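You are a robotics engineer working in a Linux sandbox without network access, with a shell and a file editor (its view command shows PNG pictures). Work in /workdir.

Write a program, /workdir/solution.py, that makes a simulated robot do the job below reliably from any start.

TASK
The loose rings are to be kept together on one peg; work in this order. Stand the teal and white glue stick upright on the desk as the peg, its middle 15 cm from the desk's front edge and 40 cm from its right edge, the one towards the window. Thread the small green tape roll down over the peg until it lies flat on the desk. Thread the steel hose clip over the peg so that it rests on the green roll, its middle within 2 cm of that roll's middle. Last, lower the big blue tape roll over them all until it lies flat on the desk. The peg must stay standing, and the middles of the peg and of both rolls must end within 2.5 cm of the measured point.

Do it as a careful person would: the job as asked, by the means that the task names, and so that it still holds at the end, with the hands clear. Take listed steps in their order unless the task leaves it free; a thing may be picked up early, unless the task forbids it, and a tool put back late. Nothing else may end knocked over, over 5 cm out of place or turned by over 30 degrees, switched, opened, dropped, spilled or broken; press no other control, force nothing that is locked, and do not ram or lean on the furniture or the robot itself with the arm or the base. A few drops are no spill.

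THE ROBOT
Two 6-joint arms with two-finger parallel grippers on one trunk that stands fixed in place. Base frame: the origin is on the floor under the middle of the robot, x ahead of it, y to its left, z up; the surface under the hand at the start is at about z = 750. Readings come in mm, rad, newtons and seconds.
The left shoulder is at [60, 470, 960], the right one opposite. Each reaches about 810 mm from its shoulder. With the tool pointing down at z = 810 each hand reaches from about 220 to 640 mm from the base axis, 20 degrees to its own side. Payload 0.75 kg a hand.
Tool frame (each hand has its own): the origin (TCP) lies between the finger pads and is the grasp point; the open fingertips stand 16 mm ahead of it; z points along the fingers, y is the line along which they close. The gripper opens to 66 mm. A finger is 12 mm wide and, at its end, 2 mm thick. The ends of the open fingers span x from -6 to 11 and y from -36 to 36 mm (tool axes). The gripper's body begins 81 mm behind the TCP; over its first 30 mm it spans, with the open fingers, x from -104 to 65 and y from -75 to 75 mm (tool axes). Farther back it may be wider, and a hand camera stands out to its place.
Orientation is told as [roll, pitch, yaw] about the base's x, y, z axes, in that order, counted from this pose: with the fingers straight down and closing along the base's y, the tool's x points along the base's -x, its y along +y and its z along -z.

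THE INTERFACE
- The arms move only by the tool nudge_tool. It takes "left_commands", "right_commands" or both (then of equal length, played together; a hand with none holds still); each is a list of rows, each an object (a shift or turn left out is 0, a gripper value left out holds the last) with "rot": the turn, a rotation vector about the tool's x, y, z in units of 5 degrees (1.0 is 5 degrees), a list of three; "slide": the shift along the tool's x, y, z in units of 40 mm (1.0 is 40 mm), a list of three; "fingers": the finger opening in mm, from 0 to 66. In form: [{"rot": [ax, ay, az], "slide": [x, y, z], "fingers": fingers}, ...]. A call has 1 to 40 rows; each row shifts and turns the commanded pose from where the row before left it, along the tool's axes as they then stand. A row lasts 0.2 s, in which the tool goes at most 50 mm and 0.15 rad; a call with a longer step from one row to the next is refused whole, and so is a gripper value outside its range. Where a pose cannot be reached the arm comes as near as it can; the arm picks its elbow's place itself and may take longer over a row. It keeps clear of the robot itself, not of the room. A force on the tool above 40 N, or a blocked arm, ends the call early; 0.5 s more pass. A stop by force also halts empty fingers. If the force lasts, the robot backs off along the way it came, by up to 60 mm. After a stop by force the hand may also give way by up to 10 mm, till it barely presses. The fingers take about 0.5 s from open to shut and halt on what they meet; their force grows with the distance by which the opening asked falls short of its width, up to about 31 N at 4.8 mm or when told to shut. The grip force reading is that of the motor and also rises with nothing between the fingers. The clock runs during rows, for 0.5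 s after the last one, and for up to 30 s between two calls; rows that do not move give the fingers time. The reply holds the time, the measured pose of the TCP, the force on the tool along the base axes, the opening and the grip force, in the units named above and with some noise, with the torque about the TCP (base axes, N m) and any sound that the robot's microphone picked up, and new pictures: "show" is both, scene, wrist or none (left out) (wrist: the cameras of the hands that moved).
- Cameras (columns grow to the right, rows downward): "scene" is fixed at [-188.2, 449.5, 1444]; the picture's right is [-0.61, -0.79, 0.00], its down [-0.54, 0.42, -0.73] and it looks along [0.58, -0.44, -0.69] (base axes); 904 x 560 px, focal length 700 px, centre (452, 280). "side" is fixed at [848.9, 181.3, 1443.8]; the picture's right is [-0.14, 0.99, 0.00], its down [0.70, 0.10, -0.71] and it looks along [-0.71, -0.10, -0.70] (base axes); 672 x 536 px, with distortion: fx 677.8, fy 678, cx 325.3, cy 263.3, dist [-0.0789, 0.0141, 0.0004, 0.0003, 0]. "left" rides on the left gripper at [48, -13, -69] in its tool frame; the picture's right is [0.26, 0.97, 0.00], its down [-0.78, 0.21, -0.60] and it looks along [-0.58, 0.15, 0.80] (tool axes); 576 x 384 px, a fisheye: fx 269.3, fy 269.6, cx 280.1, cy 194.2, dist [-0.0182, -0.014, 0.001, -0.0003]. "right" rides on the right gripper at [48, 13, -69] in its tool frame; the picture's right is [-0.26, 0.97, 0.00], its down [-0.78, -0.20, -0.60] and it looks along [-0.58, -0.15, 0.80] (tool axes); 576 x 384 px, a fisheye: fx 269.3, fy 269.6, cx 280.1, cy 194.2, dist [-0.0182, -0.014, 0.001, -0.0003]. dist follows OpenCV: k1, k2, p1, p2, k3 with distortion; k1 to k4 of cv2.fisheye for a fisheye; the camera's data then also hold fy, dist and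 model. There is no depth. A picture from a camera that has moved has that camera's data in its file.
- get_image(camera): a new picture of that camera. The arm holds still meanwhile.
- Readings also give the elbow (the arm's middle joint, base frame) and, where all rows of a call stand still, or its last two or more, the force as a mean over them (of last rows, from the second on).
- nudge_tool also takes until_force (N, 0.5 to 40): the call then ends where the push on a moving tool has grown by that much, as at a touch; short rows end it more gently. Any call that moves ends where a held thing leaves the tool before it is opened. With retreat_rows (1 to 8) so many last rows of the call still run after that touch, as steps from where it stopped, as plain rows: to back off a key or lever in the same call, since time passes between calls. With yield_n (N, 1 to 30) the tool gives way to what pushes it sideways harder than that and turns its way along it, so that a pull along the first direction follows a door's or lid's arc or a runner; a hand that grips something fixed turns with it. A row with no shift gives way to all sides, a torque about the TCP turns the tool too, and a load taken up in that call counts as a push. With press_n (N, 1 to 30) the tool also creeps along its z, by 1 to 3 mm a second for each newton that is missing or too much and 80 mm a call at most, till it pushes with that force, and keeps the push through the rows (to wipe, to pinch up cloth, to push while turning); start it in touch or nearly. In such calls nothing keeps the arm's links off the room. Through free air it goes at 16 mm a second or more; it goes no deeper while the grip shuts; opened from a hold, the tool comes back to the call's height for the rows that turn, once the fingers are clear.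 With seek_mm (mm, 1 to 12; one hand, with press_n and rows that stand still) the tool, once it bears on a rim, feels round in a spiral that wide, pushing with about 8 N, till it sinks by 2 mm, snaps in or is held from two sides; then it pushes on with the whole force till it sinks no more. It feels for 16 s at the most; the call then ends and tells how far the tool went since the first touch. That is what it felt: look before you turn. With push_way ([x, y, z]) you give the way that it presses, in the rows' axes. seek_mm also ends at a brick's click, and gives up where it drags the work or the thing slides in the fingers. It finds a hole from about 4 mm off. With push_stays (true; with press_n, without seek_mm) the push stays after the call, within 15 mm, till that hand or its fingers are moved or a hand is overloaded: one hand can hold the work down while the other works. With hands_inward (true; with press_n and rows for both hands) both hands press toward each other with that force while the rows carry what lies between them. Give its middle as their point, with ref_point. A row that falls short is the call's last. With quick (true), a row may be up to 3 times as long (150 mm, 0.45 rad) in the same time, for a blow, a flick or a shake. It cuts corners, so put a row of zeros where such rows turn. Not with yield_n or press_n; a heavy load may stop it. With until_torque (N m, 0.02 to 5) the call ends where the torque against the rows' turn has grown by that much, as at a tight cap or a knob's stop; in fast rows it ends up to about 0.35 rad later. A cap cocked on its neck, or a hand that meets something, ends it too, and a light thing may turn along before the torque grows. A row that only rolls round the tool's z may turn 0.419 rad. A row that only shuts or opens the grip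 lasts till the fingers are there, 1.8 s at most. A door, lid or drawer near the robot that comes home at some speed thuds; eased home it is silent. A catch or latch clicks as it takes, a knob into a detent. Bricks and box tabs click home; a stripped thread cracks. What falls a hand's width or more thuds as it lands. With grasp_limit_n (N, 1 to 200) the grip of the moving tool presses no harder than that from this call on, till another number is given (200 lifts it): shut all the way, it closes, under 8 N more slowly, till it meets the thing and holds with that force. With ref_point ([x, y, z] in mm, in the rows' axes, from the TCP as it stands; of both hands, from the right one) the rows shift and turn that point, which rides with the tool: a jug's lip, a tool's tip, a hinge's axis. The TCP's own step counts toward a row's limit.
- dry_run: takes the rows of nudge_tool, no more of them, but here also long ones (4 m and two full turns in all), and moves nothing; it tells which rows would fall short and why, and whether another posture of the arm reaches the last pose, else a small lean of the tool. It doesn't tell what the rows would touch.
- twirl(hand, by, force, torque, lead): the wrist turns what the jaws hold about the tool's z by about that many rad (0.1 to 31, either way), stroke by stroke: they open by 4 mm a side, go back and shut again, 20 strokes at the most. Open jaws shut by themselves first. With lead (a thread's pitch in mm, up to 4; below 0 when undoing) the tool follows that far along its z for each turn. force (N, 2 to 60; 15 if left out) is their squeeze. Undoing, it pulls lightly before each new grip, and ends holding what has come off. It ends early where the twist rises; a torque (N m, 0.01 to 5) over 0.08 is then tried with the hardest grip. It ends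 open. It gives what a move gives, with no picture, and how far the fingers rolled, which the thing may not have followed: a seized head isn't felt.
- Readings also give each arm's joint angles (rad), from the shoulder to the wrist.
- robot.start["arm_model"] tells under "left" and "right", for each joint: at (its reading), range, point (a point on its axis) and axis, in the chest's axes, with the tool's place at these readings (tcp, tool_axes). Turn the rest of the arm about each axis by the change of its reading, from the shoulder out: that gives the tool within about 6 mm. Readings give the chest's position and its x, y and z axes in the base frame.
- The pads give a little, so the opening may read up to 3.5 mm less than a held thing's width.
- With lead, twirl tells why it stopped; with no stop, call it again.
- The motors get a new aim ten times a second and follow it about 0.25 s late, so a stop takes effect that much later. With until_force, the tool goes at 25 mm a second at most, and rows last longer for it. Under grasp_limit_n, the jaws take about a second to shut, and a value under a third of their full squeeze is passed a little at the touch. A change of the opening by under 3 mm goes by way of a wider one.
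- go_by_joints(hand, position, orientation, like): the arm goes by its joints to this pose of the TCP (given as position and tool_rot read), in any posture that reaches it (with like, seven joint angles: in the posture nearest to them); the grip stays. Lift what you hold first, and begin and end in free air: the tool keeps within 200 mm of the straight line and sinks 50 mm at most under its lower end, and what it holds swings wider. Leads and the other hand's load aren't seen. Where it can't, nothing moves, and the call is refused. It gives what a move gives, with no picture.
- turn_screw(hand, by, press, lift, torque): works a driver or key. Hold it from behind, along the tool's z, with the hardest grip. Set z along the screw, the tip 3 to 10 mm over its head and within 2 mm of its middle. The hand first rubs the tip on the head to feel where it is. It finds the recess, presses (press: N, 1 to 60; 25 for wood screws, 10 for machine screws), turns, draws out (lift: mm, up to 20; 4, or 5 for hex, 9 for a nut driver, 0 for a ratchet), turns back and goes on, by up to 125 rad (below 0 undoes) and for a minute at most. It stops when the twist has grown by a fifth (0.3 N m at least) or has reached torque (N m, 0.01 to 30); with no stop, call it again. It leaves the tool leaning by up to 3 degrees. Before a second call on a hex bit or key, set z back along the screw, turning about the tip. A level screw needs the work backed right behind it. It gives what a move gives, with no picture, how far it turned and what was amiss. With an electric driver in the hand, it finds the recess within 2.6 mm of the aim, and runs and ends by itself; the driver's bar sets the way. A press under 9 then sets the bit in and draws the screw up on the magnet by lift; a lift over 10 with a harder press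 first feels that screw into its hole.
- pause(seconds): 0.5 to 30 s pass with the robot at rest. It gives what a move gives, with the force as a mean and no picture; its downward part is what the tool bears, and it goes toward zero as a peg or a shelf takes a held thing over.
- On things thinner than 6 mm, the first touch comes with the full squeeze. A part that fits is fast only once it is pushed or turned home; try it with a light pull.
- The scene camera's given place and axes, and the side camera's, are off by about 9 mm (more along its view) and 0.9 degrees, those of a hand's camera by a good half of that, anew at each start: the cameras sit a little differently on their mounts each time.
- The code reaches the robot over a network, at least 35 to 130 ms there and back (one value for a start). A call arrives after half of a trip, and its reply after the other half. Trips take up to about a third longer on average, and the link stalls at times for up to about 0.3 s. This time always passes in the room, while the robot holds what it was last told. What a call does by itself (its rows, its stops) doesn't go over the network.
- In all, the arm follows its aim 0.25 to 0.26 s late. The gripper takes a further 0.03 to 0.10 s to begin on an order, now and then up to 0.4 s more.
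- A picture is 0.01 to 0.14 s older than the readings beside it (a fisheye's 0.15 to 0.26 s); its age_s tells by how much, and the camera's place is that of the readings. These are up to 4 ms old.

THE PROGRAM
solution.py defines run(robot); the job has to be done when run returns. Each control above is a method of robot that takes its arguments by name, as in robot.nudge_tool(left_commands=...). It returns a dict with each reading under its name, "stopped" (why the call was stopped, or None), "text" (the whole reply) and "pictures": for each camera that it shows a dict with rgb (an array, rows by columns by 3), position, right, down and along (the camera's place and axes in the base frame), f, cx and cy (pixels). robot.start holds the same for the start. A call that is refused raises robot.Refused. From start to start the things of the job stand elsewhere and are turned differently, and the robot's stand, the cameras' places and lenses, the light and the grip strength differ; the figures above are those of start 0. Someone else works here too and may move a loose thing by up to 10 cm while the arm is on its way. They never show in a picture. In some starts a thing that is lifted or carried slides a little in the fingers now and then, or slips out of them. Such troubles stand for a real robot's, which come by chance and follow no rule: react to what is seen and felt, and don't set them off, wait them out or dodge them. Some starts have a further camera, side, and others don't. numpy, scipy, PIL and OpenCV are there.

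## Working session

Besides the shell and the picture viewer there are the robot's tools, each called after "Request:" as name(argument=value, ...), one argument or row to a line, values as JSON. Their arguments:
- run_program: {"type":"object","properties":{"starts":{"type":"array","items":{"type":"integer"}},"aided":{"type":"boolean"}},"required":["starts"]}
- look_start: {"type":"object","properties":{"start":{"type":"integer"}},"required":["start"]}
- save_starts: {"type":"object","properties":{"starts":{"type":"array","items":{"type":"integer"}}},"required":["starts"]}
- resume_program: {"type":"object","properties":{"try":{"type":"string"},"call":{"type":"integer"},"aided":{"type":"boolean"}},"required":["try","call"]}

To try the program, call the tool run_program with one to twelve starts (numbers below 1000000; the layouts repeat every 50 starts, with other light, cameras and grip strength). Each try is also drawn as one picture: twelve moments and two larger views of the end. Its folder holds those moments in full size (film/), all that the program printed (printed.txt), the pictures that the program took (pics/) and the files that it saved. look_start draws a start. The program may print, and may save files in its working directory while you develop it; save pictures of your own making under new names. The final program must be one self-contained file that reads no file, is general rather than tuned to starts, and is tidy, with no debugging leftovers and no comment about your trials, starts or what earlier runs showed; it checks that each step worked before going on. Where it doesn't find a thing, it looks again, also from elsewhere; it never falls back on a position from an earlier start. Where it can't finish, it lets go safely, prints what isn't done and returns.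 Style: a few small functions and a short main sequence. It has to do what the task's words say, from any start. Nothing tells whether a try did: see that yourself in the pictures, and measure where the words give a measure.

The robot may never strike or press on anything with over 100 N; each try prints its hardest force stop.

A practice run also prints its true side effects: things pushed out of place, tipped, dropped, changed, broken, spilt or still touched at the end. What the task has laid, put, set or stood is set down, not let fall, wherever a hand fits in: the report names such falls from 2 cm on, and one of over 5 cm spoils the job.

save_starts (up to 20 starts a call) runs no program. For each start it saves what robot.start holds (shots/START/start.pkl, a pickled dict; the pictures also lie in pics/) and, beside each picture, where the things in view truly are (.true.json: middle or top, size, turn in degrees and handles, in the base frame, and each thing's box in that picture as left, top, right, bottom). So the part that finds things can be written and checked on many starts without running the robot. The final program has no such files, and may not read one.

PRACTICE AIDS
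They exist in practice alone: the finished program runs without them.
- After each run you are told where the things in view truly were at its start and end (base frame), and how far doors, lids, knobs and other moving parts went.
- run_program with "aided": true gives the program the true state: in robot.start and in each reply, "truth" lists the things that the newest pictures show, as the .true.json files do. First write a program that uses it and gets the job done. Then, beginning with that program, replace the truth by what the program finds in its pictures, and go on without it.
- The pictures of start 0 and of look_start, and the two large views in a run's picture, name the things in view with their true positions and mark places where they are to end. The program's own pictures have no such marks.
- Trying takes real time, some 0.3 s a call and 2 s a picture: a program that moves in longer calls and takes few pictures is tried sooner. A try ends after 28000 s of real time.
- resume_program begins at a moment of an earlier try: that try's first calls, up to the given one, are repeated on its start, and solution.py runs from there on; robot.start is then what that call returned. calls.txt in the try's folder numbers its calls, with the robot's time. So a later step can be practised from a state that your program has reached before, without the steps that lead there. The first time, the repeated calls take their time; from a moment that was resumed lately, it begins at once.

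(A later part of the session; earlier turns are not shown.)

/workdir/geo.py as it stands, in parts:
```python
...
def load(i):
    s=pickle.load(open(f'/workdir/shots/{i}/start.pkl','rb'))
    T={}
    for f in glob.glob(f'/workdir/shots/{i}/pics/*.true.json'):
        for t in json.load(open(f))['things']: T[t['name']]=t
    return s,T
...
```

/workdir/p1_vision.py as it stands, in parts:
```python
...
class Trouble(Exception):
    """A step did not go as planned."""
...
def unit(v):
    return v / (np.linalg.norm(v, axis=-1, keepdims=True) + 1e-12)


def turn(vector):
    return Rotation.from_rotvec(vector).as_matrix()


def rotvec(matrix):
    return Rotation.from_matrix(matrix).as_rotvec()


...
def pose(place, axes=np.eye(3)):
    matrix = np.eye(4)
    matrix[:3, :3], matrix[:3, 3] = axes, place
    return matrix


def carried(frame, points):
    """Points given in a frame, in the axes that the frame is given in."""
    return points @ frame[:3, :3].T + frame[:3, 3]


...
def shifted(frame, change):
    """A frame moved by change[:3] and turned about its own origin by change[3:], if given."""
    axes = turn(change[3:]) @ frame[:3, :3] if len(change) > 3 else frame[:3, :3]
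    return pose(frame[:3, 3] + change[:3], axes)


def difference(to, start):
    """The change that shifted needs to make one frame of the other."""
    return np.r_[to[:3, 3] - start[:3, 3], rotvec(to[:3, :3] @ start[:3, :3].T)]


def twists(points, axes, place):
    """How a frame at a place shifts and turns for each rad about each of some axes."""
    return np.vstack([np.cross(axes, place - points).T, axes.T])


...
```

```bash
cd /workdir && cat geo.py lib.py fing2.py joff.py t_mask.py summ.py solution.py
```

```text
import numpy as np, pickle, json, glob, cv2
from scipy.spatial.transform import Rotation as Rot
R0=np.diag([-1.,1,-1])
def toolR(rpy): return Rot.from_euler('xyz',rpy).as_matrix()@R0
def load(i):
    s=pickle.load(open(f'/workdir/shots/{i}/start.pkl','rb'))
    T={}
    for f in glob.glob(f'/workdir/shots/{i}/pics/*.true.json'):
        for t in json.load(open(f))['things']: T[t['name']]=t
    return s,T
class Kin:
    def __init__(s,start,name):
        m=start['arm_model'][name]; s.use=[0,1,3,4,5,6]
        s.at=np.array(m['at'])[s.use]; s.pt=np.array(m['point'])[s.use]+start['chest position']; s.ax=np.array(m['axis'])[s.use]
        s.tcp=np.array(m['tcp'])+start['chest position']; s.R=np.array(m['tool_axes']).T
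    def fk(s,q):
        p,R=s.tcp,s.R
        for j in range(5,-1,-1):
            Q=Rot.from_rotvec(s.ax[j]*(q[j]-s.at[j])).as_matrix(); p=s.pt[j]+Q@(p-s.pt[j]); R=Q@R
        return p,R
    def ik(s,p,R,q0):
        from scipy.optimize import least_squares
        def f(q):
            a,B=s.fk(q); return np.r_[a-p,200*Rot.from_matrix(B@R.T).as_rotvec()]
        return least_squares(f,q0).x
from geo import *
from scipy.optimize import least_squares
np.set_printoptions(precision=2,suppress=True,linewidth=200)
UP=np.array([0,0,1.])
def unit(v): return v/np.linalg.norm(v,axis=-1,keepdims=True)
def turn(v): return Rot.from_rotvec(v).as_matrix()
class View:
    def __init__(s,pic,R=None,t=None):
        s.rgb=pic['rgb'].astype(np.float32); s.pic=pic
        s.R=Rot.from_matrix(np.array([pic['right'],pic['down'],pic['along']]).T).as_matrix() if R is None else R
        s.t=np.array(pic['position'],float) if t is None else t
        s.f=np.array([pic['f'],pic.get('fy',pic['f'])]); s.c=np.array([pic['cx'],pic['cy']])-0.5
        s.fish=pic.get('model')=='fisheye'; s.k=np.array(pic.get('dist',[0]*5),float)
    def project(s,P):
        Q=(P-s.t)@s.R; xy=Q[...,:2]; k=s.k
        if s.fish:
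            r=np.linalg.norm(xy,axis=-1,keepdims=True)+1e-9; a=np.arctan2(r,Q[...,2:]); a2=a*a
            d=xy/r*a*(1+a2*(k[0]+a2*(k[1]+a2*(k[2]+a2*k[3]))))
        else:
            xy=xy/np.maximum(Q[...,2:],1); r2=np.minimum((xy**2).sum(-1,keepdims=True),1.5)
            d=xy*(1+r2*(k[0]+r2*(k[1]+r2*k[4])))
        return d*s.f+s.c
    def sample(s,px,im=None):
        px=px.astype(np.float32)
        return cv2.remap(s.rgb if im is None else im,px[...,0],px[...,1],cv2.INTER_LINEAR,borderMode=cv2.BORDER_REPLICATE)
def steps(view,px,nrm,mix,reach):
    ts=np.arange(-reach-1.5,reach+1.51,0.5)
    prof=view.sample(px[:,None]+nrm[:,None]*ts[:,None])
    d=prof[:,:-4]-prof[:,4:]; ts=ts[2:-2]
    g=np.where(mix.any(1)[:,None],(d*mix[:,None]).sum(-1),np.linalg.norm(d,axis=-1))
    k=(g[:,1:-1]*np.exp(-.5*(ts[1:-1]/(reach+1))**2)).argmax(1)+1; i=np.arange(len(g))
    a,b,c=g[i,k-1],g[i,k],g[i,k+1]
    off=ts[k]+0.25*np.clip((a-c)/np.minimum(a-2*b+c,-1e-6),-1,1)
    h,w=view.rgb.shape[:2]
    ok=(px>2).all(1)&(px<[w-3,h-3]).all(1)&(b>=a)&(b>=c)
    if view.fish: ok&=np.linalg.norm(px-view.c,axis=1)<275
    return off,np.clip(b/25,0,1)*ok*(b>8)
def fit(view,model,x0,sig,reaches=(10,6,4,2,2),prior=None):
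    """model(x,at) -> points, outward points, mix"""
    x=np.array(x0,float); sig=np.array(sig,float); prior=x.copy() if prior is None else prior
    for reach in reaches:
        P,O,mix=model(x,x); px=view.project(P); T=view.project(O)-px
        nrm=unit(T[:,::-1]*[1,-1])
        off,w=steps(view,px,nrm,mix,reach); goal=(px*nrm).sum(1)+off; at=x.copy()
        res=lambda x:(view.project(model(x,at)[0])*nrm).sum(1)-goal
        J=np.array([res(x+e)-res(x) for e in np.diag(sig*1e-3)]).T*1e3; r0=res(x); dx=np.zeros(len(x))
        for sc in np.geomspace(reach,max(reach/5,.5),6):
            r=r0+J@dx; W=w/(1+(r/sc)**2)**2
            H=J.T@(J*W[:,None])+np.eye(len(x)); dx=-np.linalg.solve(H,J.T@(W*r0)+(x-prior)/sig)
        x=x+dx*sig
    r=r0+J@dx; good=(abs(r)<1)&(w>0)
    return x,dict(share=good.mean(),rms=np.sqrt((r[good]**2).mean()) if good.any() else 9,px=px,found=px+nrm*off[:,None],good=good,sd=np.sqrt(np.diag(np.linalg.inv(H)))*sig,r=r,w=w,nrm=nrm)
def draw(view,info,size=400,pad=15):
    p=info['px']; lo=p.min(0)-pad; hi=p.max(0)+pad; sc=size/(hi-lo).max()
    im=cv2.warpAffine(view.rgb.astype(np.uint8)[...,::-1].copy(),np.array([[sc,0,-lo[0]*sc],[0,sc,-lo[1]*sc]]),(size,size),flags=cv2.INTER_CUBIC)
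    for q,g in zip(p,info['good']): cv2.circle(im,tuple(((q-lo)*sc).round().astype(int)),1,(0,255,255) if g else (0,0,255),-1)
    return im
def grid(ims,cols,out):
    ims=list(ims)+[np.zeros_like(ims[0])]*(-len(ims)%cols)
    cv2.imwrite(out,np.vstack([np.hstack(ims[i:i+cols]) for i in range(0,len(ims),cols)]))
def toolview(r,h):
    v=View(r['pictures'][h]); R=toolR(r[h+'_tool_rot']); v.t=R.T@(v.t-r[h+'_position']); v.R=R.T@v.R; return v
from fing import *
import fing
from scipy.sparse import lil_matrix
def calib(v,V,w):
    P,O=fingers(V,w); px=v.project(P); n=unit((v.project(O)-px)[:,::-1]*[1,-1])
    g=np.arange(-15,15.1,1.5); S=np.stack(np.meshgrid(g,g,g[::2]),-1).reshape(-1,3)@v.R.T
    q=v.project(P+S[:,None]); b=np.log(v.rgb.max(2)+10)
    sc=np.tanh((v.sample(q+3*n,b)-v.sample(q-3*n,b))/.3).sum(1)
    return fit(v,fmodel(v,V,w),np.r_[S[sc.argmax()],0,0,0],[5,5,5,1e-4,1e-4,1e-4],(5,3,2),prior=np.zeros(6))
if __name__=='__main__':
    D=[]
    for i in range(40):
        s,T=load(i)
        for h in('left','right'): D.append(((i,h),toolview(s,h),s[h+'_grip_width']))
    for i in (0,2,11,22):
        for n,tag,p,R,r in pickle.load(open(f'runs/004_start{i}/log.pkl','rb')):
            if tag in('cal','fing'): D.append(((i,n),toolview(r,n),r[n+'_grip_width']))
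    V=pickle.load(open('fing.pkl','rb'))[0]+[1.8,0,0]; keys=sorted(set(d[0] for d in D))
    for it in range(2):
        obs=[];X={}
        for key,v,w in D:
            x,i=calib(v,V,w); X[key]=x; obs.append((key,v,w,i,x))
        print('share',np.sort([o[3]['share'] for o in obs])[[0,2,5,10,30,56,90]])
        if it==1:
            for o in obs[80:96]: print(o[0],o[2],o[4][:3],round(o[3]['share'],2),round(o[3]['rms'],2))
            break
        free=[(0,0),(0,1),(1,0),(1,1),(2,0),(2,1),(3,0),(3,1),(2,2)]; nf=len(free)
        def un(z):
            W=V.copy()
            for f,a in zip(free,z): W[f]=a
            return W,z[nf:].reshape(-1,6)
        def res(z):
            W,Y=un(z); out=[]
            for key,v,w,i,x in obs:
                P=fmodel(v,W,w)(Y[keys.index(key)],0)[0]
                out.append(((v.project(P)-i['found'])*i['nrm']).sum(1)*i['w']*(abs(i['r'])<1.2)/.3)
            return np.r_[np.concatenate(out),(Y/[4,4,4,.006,.006,.006]).ravel()]
        z=np.r_[[V[f] for f in free],np.concatenate([X[k] for k in keys])]
        for k in range(3):
            r0=res(z); J=np.zeros((len(r0),len(z)))
            for j in range(nf): e=np.zeros(len(z)); e[j]=1e-4; J[:,j]=(res(z+e)-r0)/1e-4
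            own=np.r_[np.repeat([keys.index(o[0]) for o in obs],66),np.repeat(np.arange(len(keys)),6)]
            for j in range(6): e=np.zeros(len(z)); e[nf+j::6]=1e-5; J[np.arange(len(r0)),nf+6*own+j]=(res(z+e)-r0)/1e-5
            z=z-np.linalg.solve(J.T@J,J.T@r0)
        V,Y=un(z); print(V.round(2).tolist(),np.sqrt((r0**2).mean())*.3,Y.mean(0),Y.std(0)*[1,1,1,57,57,57],abs(Y).max(0))
    pickle.dump((V,X),open('fing2.pkl','wb'))
from solids import *
def frames(K,q):
    pts=[];axs=[];Q=np.eye(3);t=np.zeros(3)
    for j in range(6):
        a=Q@K.ax[j]; p=Q@K.pt[j]+t; pts.append(p); axs.append(a)
        S=turn(a*(q[j]-K.at[j])); Q=S@Q; t=p+S@(t-p)
    return np.array(pts),np.array(axs)
if __name__=='__main__':
  P=pickle.load(open('poses.pkl','rb'))
  for i in (0,2,11,22):
    s,_=load(i)
    for h in ('left','right'):
        K=Kin(s,h); A=[];b=[]
        for key,x,sd,r,t in P:
            if key[0]!=i or key[2]!=h: continue
            R=toolR(r[h+'_tool_rot']); p=np.array(r[h+'_position']); dp=turn(x[3:6])@(p-t)+t+x[:3]-p
            pts,axs=frames(K,np.array(r[h+'_joint angles'])[K.use])
            J=np.vstack([np.cross(axs,p-pts).T,axs.T*150])
            J=np.hstack([J,np.vstack([np.zeros((3,3)),R*150]),np.vstack([R*100,np.zeros((3,3))])])
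            A.append(J); b.append(np.r_[dp,x[3:6]*150])
        A=np.vstack(A); b=np.concatenate(b)
        for name,sig in (('joints',np.r_[[.02]*3,[.05]*3,[.006]*3,[.005]*3]),('joints+tcp',np.r_[[.02]*3,[.05]*3,[.05]*3,[.05]*3]),('tool',np.r_[[1e-5]*6,[.05]*3,[.05]*3])):
            z=np.linalg.solve(A.T@A+np.diag(1/sig**2),A.T@b); r=(b-A@z).reshape(-1,6)
            print(i,h,len(r),name,np.degrees(z[:9]).round(1),(z[9:]*100).round(1),'res mm',r[:,:3].std(0).round(1),'deg',np.degrees(r[:,3:].std(0)/150).round(1))
from p1_vision import *
import pickle
from lib import grid,toolR
FV,FX=pickle.load(open('fing2.pkl','rb'))
ims=[]
for n,tag,p,R,r in pickle.load(open('runs/004_start2/log.pkl','rb')):
    if tag in('cal','fing'):
        pic=r['pictures'][n]; T=pose(r[n+'_position'],toolR(r[n+'_tool_rot'])); C=pose(pic['position'],np.array([pic['right'],pic['down'],pic['along']]).T)
        M=np.linalg.inv(T)@C; M[:3,3]-=FX[2,n][:3]; v=View(pic,M)
        for s in(1,-1):
            W=(FINGER_WEDGE+[0,r[n+'_grip_width']/2,0])*[1,s,1]; v.blank(W[:8]); v.blank(W[4:])
        im=np.clip(pic['rgb'][...,::-1]*1.3,0,255).astype(np.uint8); im[cv2.Canny((v.clear*255).astype(np.uint8),50,50)>0]=(0,255,255); ims.append(im)
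grid(ims[:3]+ims[4:7],3,'tmp/a.png')
import pickle,json,glob,os
for i in sorted(int(d) for d in os.listdir('shots')):
    s=pickle.load(open(f'shots/{i}/start.pkl','rb'))
    T={}
    for f in glob.glob(f'shots/{i}/pics/*.true.json'):
        for t in json.load(open(f))['things']: T[t['name']]=t
    def g(n):
        t=T.get(n)
        if not t: return None
        return (t.get('centre') or t.get('top'), t['size'], t['yaw'], t.get('tilt'))
    print(i, list(s['pictures']), s['left_position'], s['right_position'], s['chest position'])
    for n in ['glue stick','insulating tape','hose clip','masking tape','teal desk front strip']: print('    ',n,g(n))
import numpy as np, pickle
from scipy.spatial.transform import Rotation as Rot
np.set_printoptions(precision=2,suppress=True,linewidth=200)
R0=np.diag([-1.,1,-1])
LOG=[]
def toolR(rpy): return Rot.from_euler('xyz',rpy).as_matrix()@R0
def orient(yaw,tilt): return Rot.from_euler('ZY',[yaw,-tilt],degrees=True).as_matrix()@R0
class Hand:
    def __init__(s,robot,name):
        s.robot,s.name=robot,name; s.read(robot.start); s.cp,s.cR=s.p.copy(),s.R.copy()
        s.sh=np.array([60,470 if name=='left' else -470])
    def read(s,r):
        s.r=r; s.p=np.array(r[s.name+'_position']); s.R=toolR(r[s.name+'_tool_rot'])
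    def go(s,p,R=None,fingers=None,step=30,tag='',still=0,**kw):
        R=s.cR if R is None else R; p=np.array(p,float)
        rv=Rot.from_matrix(s.cR.T@R).as_rotvec(); d=p-s.cp
        n=int(max(1,np.ceil(np.linalg.norm(d)/step),np.ceil(np.linalg.norm(rv)/0.1)))
        rows=[];C=s.cR
        for k in range(n):
            row={'slide':list(C.T@d/n/40),'rot':list(np.degrees(rv)/n/5)}
            if fingers is not None: row['fingers']=fingers
            rows.append(row); C=C@Rot.from_rotvec(rv/n).as_matrix()
        rows+=[{'slide':[0,0,0]}]*still
        r=s.robot.nudge_tool(**{s.name+'_commands':rows},**kw); s.cp,s.cR=p,R; s.read(r)
        LOG.append((s.name,tag,p,R,r))
        return r
    def radial(s,p):
        d=np.array(p[:2])-s.sh; return np.degrees(np.arctan2(d[1],d[0]))
def run(robot):
    LOG.append(('start','',None,None,robot.start))
    L,Rr=Hand(robot,'left'),Hand(robot,'right')
    Rr.go([300,-330,1000],orient(20,0))
    for H,sg in ((L,1),(Rr,-1)):
        H.go([300,sg*150,930],orient(-sg*50,5),still=2,show='wrist',tag='cal')
        for w in (40,15,66): H.go(H.cp,fingers=w,still=8,show='wrist',tag='fing')
        for (x,y,z,tilt,dy) in [(300,150,900,15,0),(300,100,890,30,0),(350,50,900,15,0),(380,0,900,30,0),(330,100,910,0,0),(330,100,910,10,35),(330,100,910,10,-35),(280,250,900,10,-20),(330,150,980,0,0),(300,150,900,15,0)]:
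            p=[x,sg*y,z]; H.go(p,orient(H.radial(p)+sg*dy,tilt),still=2,show='wrist',tag='pose')
        H.go([300,sg*350,1000],orient(-sg*20,0))
    if abs(robot.start['left_position'][0]-369.3)<0.5:
        L.go([330,110,930],orient(-90,50))
        for yaw,w in ((0,66),(0,15),(90,66),(45,66)):
            Rr.go([330,-90,910],orient(yaw,0),fingers=w,still=3)
            L.go(L.cp,still=2,show='both',tag='shape')
    pickle.dump(LOG,open('log.pkl','wb'))
```

View /workdir/start0/pics/000_scene.png

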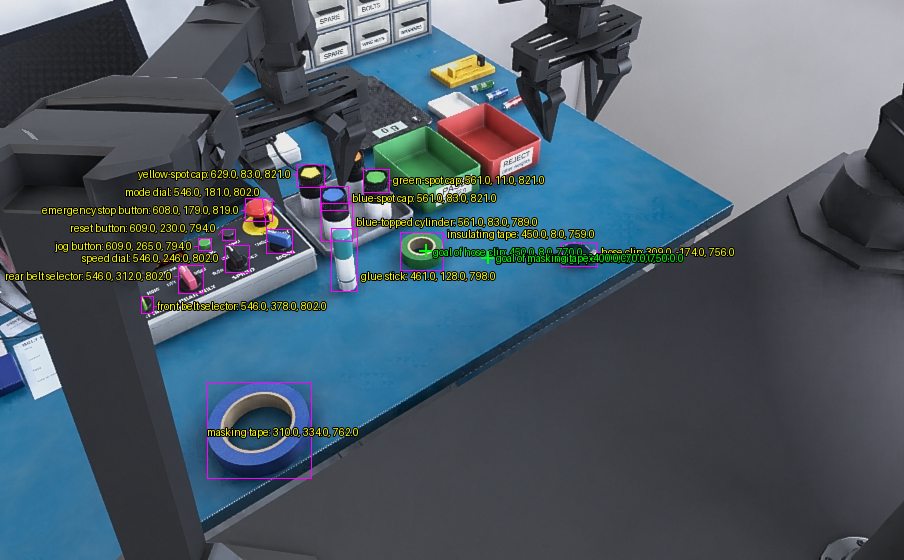

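```bash
cd /workdir && cat solids.py | head -60; python3 - <<'E'
import pickle,numpy as np
from geo import *
s,T=load(0)
print({k:(v if k not in('pictures','text','arm_model') else '...') for k,v in s.items()})
print(s['arm_model']['right'])
print(T.keys())
for i in range(40):
    s,T=load(i)
    g=lambda n:(np.round(T[n]['centre'][:2]).astype(int).tolist() if n in T else None)
    st=T.get('teal desk front strip')
    print(i,'goal',(st['top'][0]+15,st['top'][1]-470) if st else None,'peg',g('glue stick'),'green',g('insulating tape'),'clip',g('hose clip'),T['hose clip']['yaw'] if 'hose clip' in T else None,'blue',g('masking tape'),'L',np.round(s['left_position']),'R',np.round(s['right_position']))
E
```

```text
from lib import *
GREEN=np.array([-.55,1,-.45]); BLUE=np.array([.45,-1,.55]); RED=np.array([1.,0,0]); ANY=np.zeros(3)
def outline(parts,base,axis,eye):
    """parts: (kind, radius, z0, z1, n, mix) -> function of (base,axis) giving points / tangents; silhouette frozen at the given pose"""
    base=np.asarray(base,float); d=eye-base; e1=d-(d@axis)[...,None]*axis; far=np.linalg.norm(e1,axis=-1,keepdims=True); e1=e1/far; e2=np.cross(axis,e1)
    P=[];O=[];M=[]
    for kind,r,z0,z1,n,mix in parts:
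        a=np.arccos(np.minimum(r/far,1)); t=(np.arange(n)+.5)/n; t2=np.array([t,t+1e-3])[(slice(None),)+(None,)*(base.ndim-1)]
        if kind=='near': ph=a*(1-2*t2); z=z0+0*ph
        elif kind=='far': ph=-a-(2*np.pi-2*a)*t2; z=z0+0*ph
        elif kind=='all': ph=0*a-2*np.pi*t2; z=z0+0*ph
        elif kind=='sides':
            s=np.where(t<.5,-1,1); ph=a*s+0*t2; z=z0+(z1-z0)*(1-abs(1-2*t2))
        Q=base[...,None,:]+r*(np.cos(ph)[...,None]*e1[...,None,:]+np.sin(ph)[...,None]*e2[...,None,:])+z[...,None]*axis
        P.append(Q[0]);O.append(Q[1]);M.append(np.tile(mix,(n,1)))
    return np.concatenate(P,-2),np.concatenate(O,-2),np.vstack(M)
def roll(R,Rc,h,mix): return [('near',R,0,0,24,mix),('far',R,h,h,24,mix),('sides',R,2,h-2,6,mix),('all',Rc,h,h,36,-mix*0+RED)]
def peg(rb=12.,rc=12.2,zc=57.,zt=94.,rt=11.5,r0=12.): return [('near',r0,0,0,8,ANY),('sides',rb,3,zc-2,20,ANY),('sides',rc,zc+2,90,16,ANY),('near',rc,zc,zc,12,-RED),('far',rt,zt,zt,10,ANY)]
PARTS={'insulating tape':roll(31,19,19,GREEN),'masking tape':roll(56,41,25,BLUE),'glue stick':peg()}
def smodel(v,parts):
    def m(x,at): return outline(parts,x[:3],unit(np.r_[x[3:5],1]),v.t)
    return m
def search(v,parts,cands,axis=UP):
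    P,O,mix=outline(parts,cands,axis,v.t); px=v.project(P); n=unit((v.project(O)-px)[...,::-1]*[1,-1])
    d=v.sample(px-2*n)-v.sample(px+2*n)
    g=np.where(mix.any(1),(d*mix).sum(-1),np.linalg.norm(d,axis=-1)*.5)
    return np.tanh(g/30).mean(-1)
def locate(v,parts,c,span=40,step=2.5):
    g=np.arange(-span,span+.1,step); C=np.stack(np.meshgrid(g+c[0],g+c[1],[750.]),-1).reshape(-1,3)
    s=search(v,parts,C); 
    return fit(v,smodel(v,parts),np.r_[C[s.argmax()],0,0],[20,20,15,.08,.08],(6,4,3,2,2))
FV,FX=pickle.load(open('/workdir/fing2.pkl','rb'))
def calview(r,h,off):
    v=View(r['pictures'][h]); v.t=v.t-toolR(r[h+'_tool_rot'])@off; return v
if __name__=='__main__':
    ims=[];out=[]
    for i in (0,2,11,22):
        for k,(n,tag,p,R,r) in enumerate(pickle.load(open(f'runs/004_start{i}/log.pkl','rb'))):
            if tag not in('pose','cal'): continue
            T={t['name']:t for t in r['truth']}; v=calview(r,n,FX[i,n][:3])
            for name,parts in PARTS.items():
                if name not in T: continue
                c=np.array(T[name]['centre']); q=v.project(c)
                if not(60<q[0]<516 and 20<q[1]<300): continue
                x,info=locate(v,parts,c); out.append((i,k,n,name,c,x,info,v,r))
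    pickle.dump(out,open('fits.pkl','wb'))
    for name in PARTS:
        o=sorted([a for a in out if a[3]==name],key=lambda a:-a[6]['share']); print(name,np.array([a[6]['share'] for a in o]))
        ims+=[draw(a[7],a[6],320,8) for a in o[:25:5]]
    grid(ims,5,'tmp/a.png')
{'stopped': None, 'text': '...', 'time_s': 0.0, 'left_position': [369.3, 197.0, 1008.6], 'left_tool_rot': [0.008, 0.007, -0.001], 'left_wrist_force': [0.1, 0.0, 0.6], 'left_torque': [0.04, 0.0, 0.02], 'left_grip_width': 66.2, 'left_gripper_force': 0.1, 'left_joint angles': [0.724, 0.195, 0.0, 1.491, -0.002, 1.468, 0.723], 'left_elbow': [148.6, 392.3, 1242.2], 'right_position': [279.3, -77.7, 1036.8], 'right_tool_rot': [-0.01, 0.007, 0.0], 'right_wrist_force': [0.2, -1.1, -0.5], 'right_torque': [0.04, -0.05, -0.01], 'right_grip_width': 66.0, 'right_gripper_force': 0.1, 'right_joint angles': [1.061, 0.325, 0.0, 1.208, 0.002, 1.621, 1.059], 'right_elbow': [133.0, -337.8, 1226.3], 'chest position': [0.0, 0.1, 960.1], 'chest axes': [[1.0, -0.0002, 0.0], [0.0002, 1.0, 0.0], [0.0, 0.0, 1.0]], 'pictures': '...', 'arm_model': '...'}
{'at': [1.06099, 0.32533, 0.0, 1.20794, 0.00105, 1.62193, 1.05941], 'range': [[-3.05433, 3.05433], [-1.81514, 1.22173], [0.0, 0.0], [0.03491, 3.10669], [-3.05433, 3.05433], [-1.8326, 2.19911], [-3.05433, 3.05433]], 'point': [[60.0, -470.0, -48.0], [60.0, -470.0, 0.0], [60.0, -470.0, 0.0], [134.3, -337.0, 265.2], [231.9, -162.6, 272.7], [280.6, -75.4, 276.5], [279.8, -76.6, 171.7]], 'axis': [[0.0, 0.0, 1.0], [-0.8728, 0.488, 0.0], [0.0, 0.0, 0.0], [-0.8728, 0.488, 0.0], [0.4877, 0.8722, 0.0375], [-0.8729, 0.488, 0.0011], [-0.0076, -0.0113, -0.9999]], 'slides': [False, False, False, False, False, False, False], 'tcp': [279.2, -77.6, 76.7], 'tool_axes': [[-1.0, -0.0008, 0.0068], [-0.0008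, 0.9999, -0.0113], [-0.0068, -0.0113, -0.9999]]}
dict_keys(['glue stick', 'teal desk front strip', 'insulating tape', 'hose clip', 'masking tape', 'mode dial', 'speed dial', 'blue-spot cap', 'rear belt selector', 'emergency stop button', 'blue-topped cylinder', 'reset button', 'front belt selector', 'jog button', 'green-spot cap', 'yellow-spot cap'])
0 goal (400.0, -70.0) peg [461, 128] green [450, 8] clip [309, -174] -58.0 blue [310, 334] L [ 369.  197. 1009.] R [ 279.  -78. 1037.]
1 goal (400.0, -120.0) peg [432, -36] green [282, -83] clip [471, -300] -61.0 blue [436, 98] L [409.  83. 960.] R [ 388. -275.  950.]
2 goal (400.0, -70.0) peg [469, 112] green [421, 11] clip [379, -156] 36.0 blue [435, 247] L [328. 132. 990.] R [ 320. -152. 1028.]
3 goal (400.0, -70.0) peg [461, 10] green [452, 128] clip [452, -196] 102.0 blue [380, 349] L [368. 200. 995.] R [ 330. -127.  992.]
4 goal (400.0, -20.0) peg [487, 36] green [303, 112] clip [462, -99] -37.0 blue [311, 354] L [373. 189. 986.] R [348. -64. 989.]
5 goal (400.0, -20.0) peg [441, 176] green [348, 126] clip [339, -183] -135.0 blue [294, 309] L [ 398.  278. 1035.] R [ 281.  -75. 1040.]
6 goal (450.0, -70.0) peg [527, -34] green [462, 54] clip [401, -209] 172.0 blue [390, 325] L [374. 186. 970.] R [ 387. -157.  974.]
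7 goal (450.0, -70.0) peg [537, -4] green [349, 171] clip [466, -220] -24.0 blue [427, 312] L [391. 216. 998.] R [ 335. -114. 1027.]
8 goal (400.0, -120.0) peg [457, -32] green [314, 128] clip [422, -314] -71.0 blue [419, 263] L [ 342.   91. 1031.] R [ 375. -185. 1000.]
9 goal (400.0, -120.0) peg [469, -89] green [350, -45] clip [312, -241] -63.0 blue [370, 276] L [ 278.   81. 1051.] R [ 319. -153. 1056.]
10 goal (400.0, -70.0) peg [452, 29] green [377, 22] clip [466, -173] -3.0 blue [379, 197] L [ 278.   84. 1056.] R [ 322. -147. 1046.]
11 goal (400.0, -70.0) peg [451, -20] green [357, 54] clip [356, -202] 53.0 blue [313, 293] L [ 317.  159. 1041.] R [ 418. -220.  965.]
12 goal (400.0, -70.0) peg [465, 26] green [334, 81] clip [331, -163] 67.0 blue [369, 359] L [ 430.  254. 1001.] R [ 322. -147. 1024.]
13 goal (400.0, -70.0) peg [486, 139] green [442, 42] clip [340, -151] -95.0 blue [309, 163] L [389. 153. 965.] R [ 386. -160.  987.]
14 goal (400.0, -120.0) peg [474, 3] green [352, -44] clip [461, -246] -14.0 blue [417, 258] L [ 341.   98. 1025.] R [ 414. -251.  984.]
15 goal (400.0, -70.0) peg [485, -33] green [353, 89] clip [347, -232] -83.0 blue [444, 321] L [377. 182. 957.] R [ 376. -182. 1008.]
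16 goal (450.0, -120.0) peg [520, 119] green [394, -39] clip [427, -285] -53.0 blue [384, 105] L [ 357.  680. 1041.] R [ 444. -303. 1004.]
17 goal (400.0, -70.0) peg [442, 29] green [278, 19] clip [348, -237] -89.0 blue [364, 191] L [ 327.  137. 1047.] R [ 389. -151.  956.]
18 goal (400.0, -70.0) peg [489, 20] green [331, 96] clip [374, -261] -133.0 blue [347, 219] L [ 317.  159. 1048.] R [ 398. -214.  980.]
19 goal (450.0, -20.0) peg [479, 112] green [378, -28] clip [445, -185] -70.0 blue [461, 267] L [ 318.  156. 1034.] R [ 381. -172.  961.]
20 goal (400.0, -70.0) peg [452, 59] green [288, 88] clip [343, -207] 125.0 blue [389, 367] L [ 325.  142. 1049.] R [ 339. -102. 1008.]
21 goal (400.0, -120.0) peg [465, -42] green [334, -51] clip [326, -139] 119.0 blue [323, 126] L [347.  71. 999.] R [ 441. -316. 1017.]
22 goal (400.0, -70.0) peg [456, 29] green [360, 86] clip [338, -217] -4.0 blue [346, 317] L [ 324.  144. 1019.] R [ 394. -139.  973.]
23 goal (450.0, -120.0) peg [473, 81] green [356, -40] clip [495, -242] -154.0 blue [360, 189] L [ 335.  114. 1007.] R [ 350. -229.  983.]
24 goal (450.0, -70.0) peg [532, 154] green [361, 97] clip [409, -172] -105.0 blue [366, 333] L [ 352.  226. 1053.] R [ 392. -144.  977.]
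25 goal (450.0, -20.0) peg [488, 171] green [342, 91] clip [364, -63] -147.0 blue [427, 333] L [ 368.  296. 1049.] R [352. -40. 979.]
26 goal (400.0, -70.0) peg [424, 56] green [421, 156] clip [313, -216] -139.0 blue [443, 270] L [434. 258. 966.] R [ 338. -106. 1023.]
27 goal (400.0, -20.0) peg [489, 241] green [332, 13] clip [468, -203] -160.0 blue [355, 202] L [ 313.  166. 1044.] R [ 402. -115.  952.]
28 goal (400.0, -20.0) peg [433, 78] green [294, 156] clip [302, -130] 118.0 blue [306, 312] L [ 346.  236. 1041.] R [ 337. -109. 1038.]
29 goal (400.0, -20.0) peg [438, 159] green [412, 64] clip [397, -168] -175.0 blue [299, 378] L [ 311.  169. 1047.] R [341. -94. 979.]
30 goal (450.0, -20.0) peg [500, 159] green [359, 134] clip [366, -115] 149.0 blue [360, 293] L [416. 334. 963.] R [ 336. -114. 1040.]
31 goal (400.0, -120.0) peg [469, -15] green [458, 54] clip [398, -286] -34.0 blue [316, 161] L [ 347.   70. 1002.] R [ 358. -216. 1050.]
32 goal (450.0, -70.0) peg [536, 25] green [356, -45] clip [521, -166] -163.0 blue [499, 238] L [ 333.  120. 1036.] R [ 327. -136. 1044.]
33 goal (400.0, -120.0) peg [487, 83] green [378, -40] clip [452, -208] -73.0 blue [386, 229] L [ 330.  130. 1001.] R [ 324. -141. 1010.]
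34 goal (400.0, -70.0) peg [483, -7] green [312, -58] clip [322, -161] -71.0 blue [328, 207] L [ 324.  142. 1050.] R [ 328. -134.  998.]
35 goal (400.0, -70.0) peg [477, -40] green [317, 137] clip [421, -218] -168.0 blue [360, 353] L [ 322.  147. 1051.] R [ 392. -146.  978.]
36 goal (400.0, -120.0) peg [408, 41] green [425, -52] clip [407, -255] 86.0 blue [401, 266] L [ 343.   89. 1009.] R [ 366. -202. 1023.]
37 goal (400.0, -20.0) peg [488, 127] green [331, -15] clip [459, -160] -95.0 blue [388, 365] L [ 402.  272. 1011.] R [ 340. -100. 1031.]
38 goal (400.0, -70.0) peg [488, 89] green [347, 47] clip [462, -223] -95.0 blue [443, 240] L [370. 195. 998.] R [ 326. -137. 1033.]
39 goal (400.0, -20.0) peg [472, 159] green [333, 72] clip [293, -102] 66.0 blue [454, 351] L [444. 283. 981.] R [ 344.  -82. 1001.]
```

```bash
cd /workdir && cat > p2_arm.py <<'E'


# ---------------------------------------------------------------- arms

JOINTS = [0, 1, 3, 4, 5, 6]
FRICTION = np.array([3, 12, 8, 6, 6, 6]) * 1e-3     # a moving joint trails its aim by at least this


def tool_frame(place, yaw, lean=0):
    """The tool pointing down, leaning its fingertips ahead in the direction of its yaw."""
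    return pose(place, Rotation.from_euler("ZY", [yaw, 180 - lean], degrees=True).as_matrix())


class Hand:
    """An arm with its gripper and camera. Its joints truly stand at angles + offsets."""

    def __init__(self, robot, side):
        self.robot, self.side = robot, side
        model, chest = robot.start["arm_model"][side], np.array(robot.start["chest position"])
        self.zero, self.axes, self.points = (np.array(model[key])[JOINTS] for key in ("at", "axis", "point"))
        self.points += chest
        self.tool = pose(chest + model["tcp"], turn(rotvec(np.transpose(model["tool_axes"]))))
        self.offsets, self.mount = np.zeros(6), None
        self.load, self.grip = None, None
        self.read(robot.start)
        self.aim = self.angles

    @property
    def frame(self):
        return self.chain(self.angles + self.offsets)[0]

    def chain(self, angles):
        """The tool's frame at these joint angles, with the points and axes of the joints."""
        link, points, axes = np.eye(4), [], []
        spins = turn(unit(self.axes) * (angles - self.zero)[:, None])
        for point, axis, spin in zip(self.points, self.axes, spins):
            points.append(carried(link, point))
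            axes.append(link[:3, :3] @ axis)
            link = link @ pose(point - spin @ point, spin)
        return link @ self.tool, np.array(points), np.array(axes)

    def solve(self, target, angles):
        """The joint angles for a frame, from angles near them."""
        for _ in range(12):
            frame, points, axes = self.chain(angles)
            step = np.linalg.solve(twists(points, axes, frame[:3, 3]), difference(target, frame))
            angles = angles + step / max(1, abs(step).max() / .3)
            if abs(step).max() < 1e-4:
                return angles
        raise Trouble(f"the {self.side} arm cannot reach a pose")

    def read(self, reply):
        value = {key: reply[f"{self.side}_{key}"] for key in ("position", "tool_rot", "joint angles", "grip_width")}
        axes = Rotation.from_euler("xyz", value["tool_rot"]).as_matrix() * [-1, 1, -1]
        self.reading, self.opening = pose(value["position"], axes), value["grip_width"]
        self.angles = self.solve(self.reading, np.array(value["joint angles"])[JOINTS])

    def play(self, rows):
        reply = self.robot.nudge_tool(**{f"{self.side}_commands": rows})
        self.read(reply)
        if reply["stopped"]:
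            self.aim = self.angles
            raise Trouble(f"the {self.side} arm was stopped: {reply['stopped']}")

    def glide(self, target, pace):
        """One straight move, with each joint's aim leading it by what its friction holds back."""
        start, angles = self.frame, self.angles
        change = difference(target, start)
        count = int(max(np.linalg.norm(change[:3]) / pace, np.linalg.norm(change[3:]) / .08)) + 1
        lead, aims = self.aim - angles, [self.aim]
        for k in range(1, count + 1):
            step = self.solve(shifted(start, change * k / count), angles + self.offsets) - self.offsets - angles
            way = np.sign(step) * (abs(step) * count > 5e-4)
            kept = np.maximum(lead * way - abs(step) / 20, FRICTION)
            angles, lead = angles + step, np.where(way, way * kept, lead)
            aims.append(angles + lead)
        frames = [self.chain(aim)[0] for aim in aims]
        steps = [np.linalg.solve(a, b) for a, b in zip(frames, frames[1:])]
        rows = [{"slide": list(step[:3, 3] / 40), "rot": list(np.degrees(rotvec(step[:3, :3])) / 5)} for step in steps]
        self.aim = aims[-1]
        for first in range(0, count, 40):
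            self.play(rows[first:first + 40])
E
cat > x_exp.py <<'E'

import pickle
np.set_printoptions(precision=1,suppress=True,linewidth=200)
def run(robot):
    L,R=Hand(robot,'left'),Hand(robot,'right')
    f=open('out.txt','w')
    def go(H,T,pace=25,n=3):
        print('->',T[:3,3],file=f)
        for k in range(n):
            H.glide(T,pace); d=difference(H.frame,T)
            print('   err',d[:3],np.degrees(d[3:]),'dq',(H.angles-H.solve(T,H.angles))*1e3,'lag',(H.aim-H.angles)*1e3,file=f)
    def wait(H,T,s):
        H.read(robot.pause(seconds=s)); d=difference(H.frame,T)
        print('   wait',s,d[:3],np.degrees(d[3:]),'lag',(H.aim-H.angles)*1e3,file=f)
    go(L,tool_frame([300,350,1000],-20),n=1)
    for x,y,yaw in((400,-70,50),(330,-300,30),(400,60,57)):
        for z in (1000,970,945,920,900,890):
            T=tool_frame([x,y,z],yaw,20); go(R,T,25 if z==1000 else 8)
        wait(R,T,1);wait(R,T,3);wait(R,T,10)
        for d in ([2,0,0],[0,2,0],[0,0,0],[0,0,2],[0,0,0],[0,0,110]):
            T=tool_frame(np.add([x,y,z],d),yaw,20); go(R,T,10)
        wait(R,T,1);wait(R,T,3);wait(R,T,10)
    f.close()
E
cat p1_vision.py p2_arm.py x_exp.py > solution.py; python3 -c "
import solution,numpy as np
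from scipy.spatial.transform import Rotation as Rot
print(np.round(solution.tool_frame([0,0,0],30,20)[:3,:3]-Rot.from_euler('ZY',[30,-20],degrees=True).as_matrix()@np.diag([-1,1,-1]),6))"
```

```text
[[ 0.  0.  0.]
 [ 0. -0.  0.]
 [-0.  0. -0.]]
```

Request:
run_program(
  starts=[0],
)

```text
start 0: the program crashed; ended at 139 s after 87 calls; force stops 0; side effects: none; picture: runs/005_start0/film.png
truly, at the start (base frame, mm): glue stick middle [461.0, 128.0, 798.0], turned 107.0 degrees; teal desk front strip top [385.0, 400.0, 750.0], turned -90.0 degrees; insulating tape middle [450.0, 8.0, 759.0], turned -76.0 degrees; hose clip middle [309.0, -174.0, 756.0], turned -58.0 degrees; masking tape middle [310.0, 334.0, 762.0], turned 21.0 degrees; mode dial middle [546.0, 181.0, 802.0], turned to 0.0 degrees (shut 0.0, open 60.0); speed dial middle [546.0, 246.0, 802.0], turned to 90.0 degrees (shut 0.0, open 180.0); blue-spot cap middle [561.0, 83.0, 821.0], turned -90.0 degrees; rear belt selector middle [546.0, 312.0, 802.0], turned to 0.0 degrees (shut -45.0, open 45.0); emergency stop button middle [608.0, 179.0, 819.0], slid to 0.0 (shut 0.0, open 6.0); blue-topped cylinder middle [561.0, 83.0, 789.0], turned -90.0 degrees; reset button middle [609.0, 230.0, 794.0], slid to -0.0 (shut 0.0, open 3.0); front belt selector middle [546.0, 378.0, 802.0], turned to 0.0 degrees (shut -45.0, open 45.0); jog button middle [609.0, 265.0, 794.0], slid to -0.0 (shut 0.0, open 3.0); green-spot cap middle [561.0, 11.0, 821.0], turned -40.0 degrees; yellow-spot cap middle [629.0, 83.0, 821.0], turned 10.0 degrees
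truly, at the end (base frame, mm): glue stick middle [461.0, 128.0, 798.0], turned 107.0 degrees; teal desk front strip top [385.0, 400.0, 750.0], turned -90.0 degrees; insulating tape middle [450.0, 8.0, 759.0], turned -76.0 degrees; hose clip middle [309.0, -174.0, 756.0], turned -58.0 degrees; masking tape middle [310.0, 334.0, 762.0], turned 21.0 degrees; blue-spot cap middle [561.0, 83.0, 821.0], turned -90.0 degrees; green-spot cap middle [561.0, 11.0, 821.0], turned -40.0 degrees; blue-topped cylinder middle [561.0, 83.0, 789.0], turned -90.0 degrees; mode dial middle [546.0, 181.0, 802.0], turned to 0.0 degrees (shut 0.0, open 60.0); green-topped cylinder middle [561.0, 11.0, 789.0], turned -40.0 degrees; yellow-spot cap middle [629.0, 83.0, 821.0], turned 10.0 degrees; orange-spot cap middle [629.0, 11.0, 821.0], turned 60.0 degrees; emergency stop button middle [608.0, 179.0, 819.0], slid to 0.0 (shut 0.0, open 6.0); speed dial middle [546.0, 246.0, 802.0], turned to 90.0 degrees (shut 0.0, open 180.0); grey test piece tray middle [595.0, 47.0, 759.0], turned -90.0 degrees; yellow-topped cylinder middle [629.0, 83.0, 789.0], turned 10.0 degrees
truly, parts that move: mode dial turns from 0 (shut) to 60 (open) degrees: 0 at the start, 0 to 0 on the way, 0 at the end; speed dial turns from 0 (shut) to 180 (open) degrees: 90 at the start, 90 to 90 on the way, 90 at the end; rear belt selector turns from -45 (shut) to 45 (open) degrees: 0 at the start, 0 to 0 on the way, 0 at the end; emergency stop button slides from 0 (shut) to 6 (open) mm: 0 at the start, 0 to 0 on the way, 0 at the end; reset button slides from 0 (shut) to 3 (open) mm: -0 at the start, -0 to -0 on the way, -0 at the end; front belt selector turns from -45 (shut) to 45 (open) degrees: 0 at the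 start, 0 to 0 on the way, 0 at the end; jog button slides from 0 (shut) to 3 (open) mm: -0 at the start, -0 to -0 on the way, -0 at the end; power switch turns from -11 (shut) to 11 (open) degrees: 11 at the start, 11 to 11 on the way, 11 at the end
Traceback (most recent call last):
  File "solution.py", line 377, in run
    T=tool_frame([x,y,z],yaw,20); go(R,T,25 if z==1000 else 8)
                                  ~~^^^^^^^^^^^^^^^^^^^^^^^^^^
  File "solution.py", line 369, in go
    H.glide(T,pace); d=difference(H.frame,T)
    ~~~~~~~^^^^^^^^
  File "solution.py", line 359, in glide
    self.play(rows[first:first + 40])
    ~~~~~~~~~^^^^^^^^^^^^^^^^^^^^^^^^
  File "solution.py", line 337, in play
    self.read(reply)
    ~~~~~~~~~^^^^^^^
  File "solution.py", line 333, in read
    self.angles = self.solve(self.reading, np.array(value["joint angles"])[JOINTS])
                  ~~~~~~~~~~^^^^^^^^^^^^^^^^^^^^^^^^^^^^^^^^^^^^^^^^^^^^^^^^^^^^^^^
  File "solution.py", line 327, in solve
    raise Trouble(f"the {self.side} arm cannot reach a pose")
<run_path>.Trouble: the right arm cannot reach a pose
```

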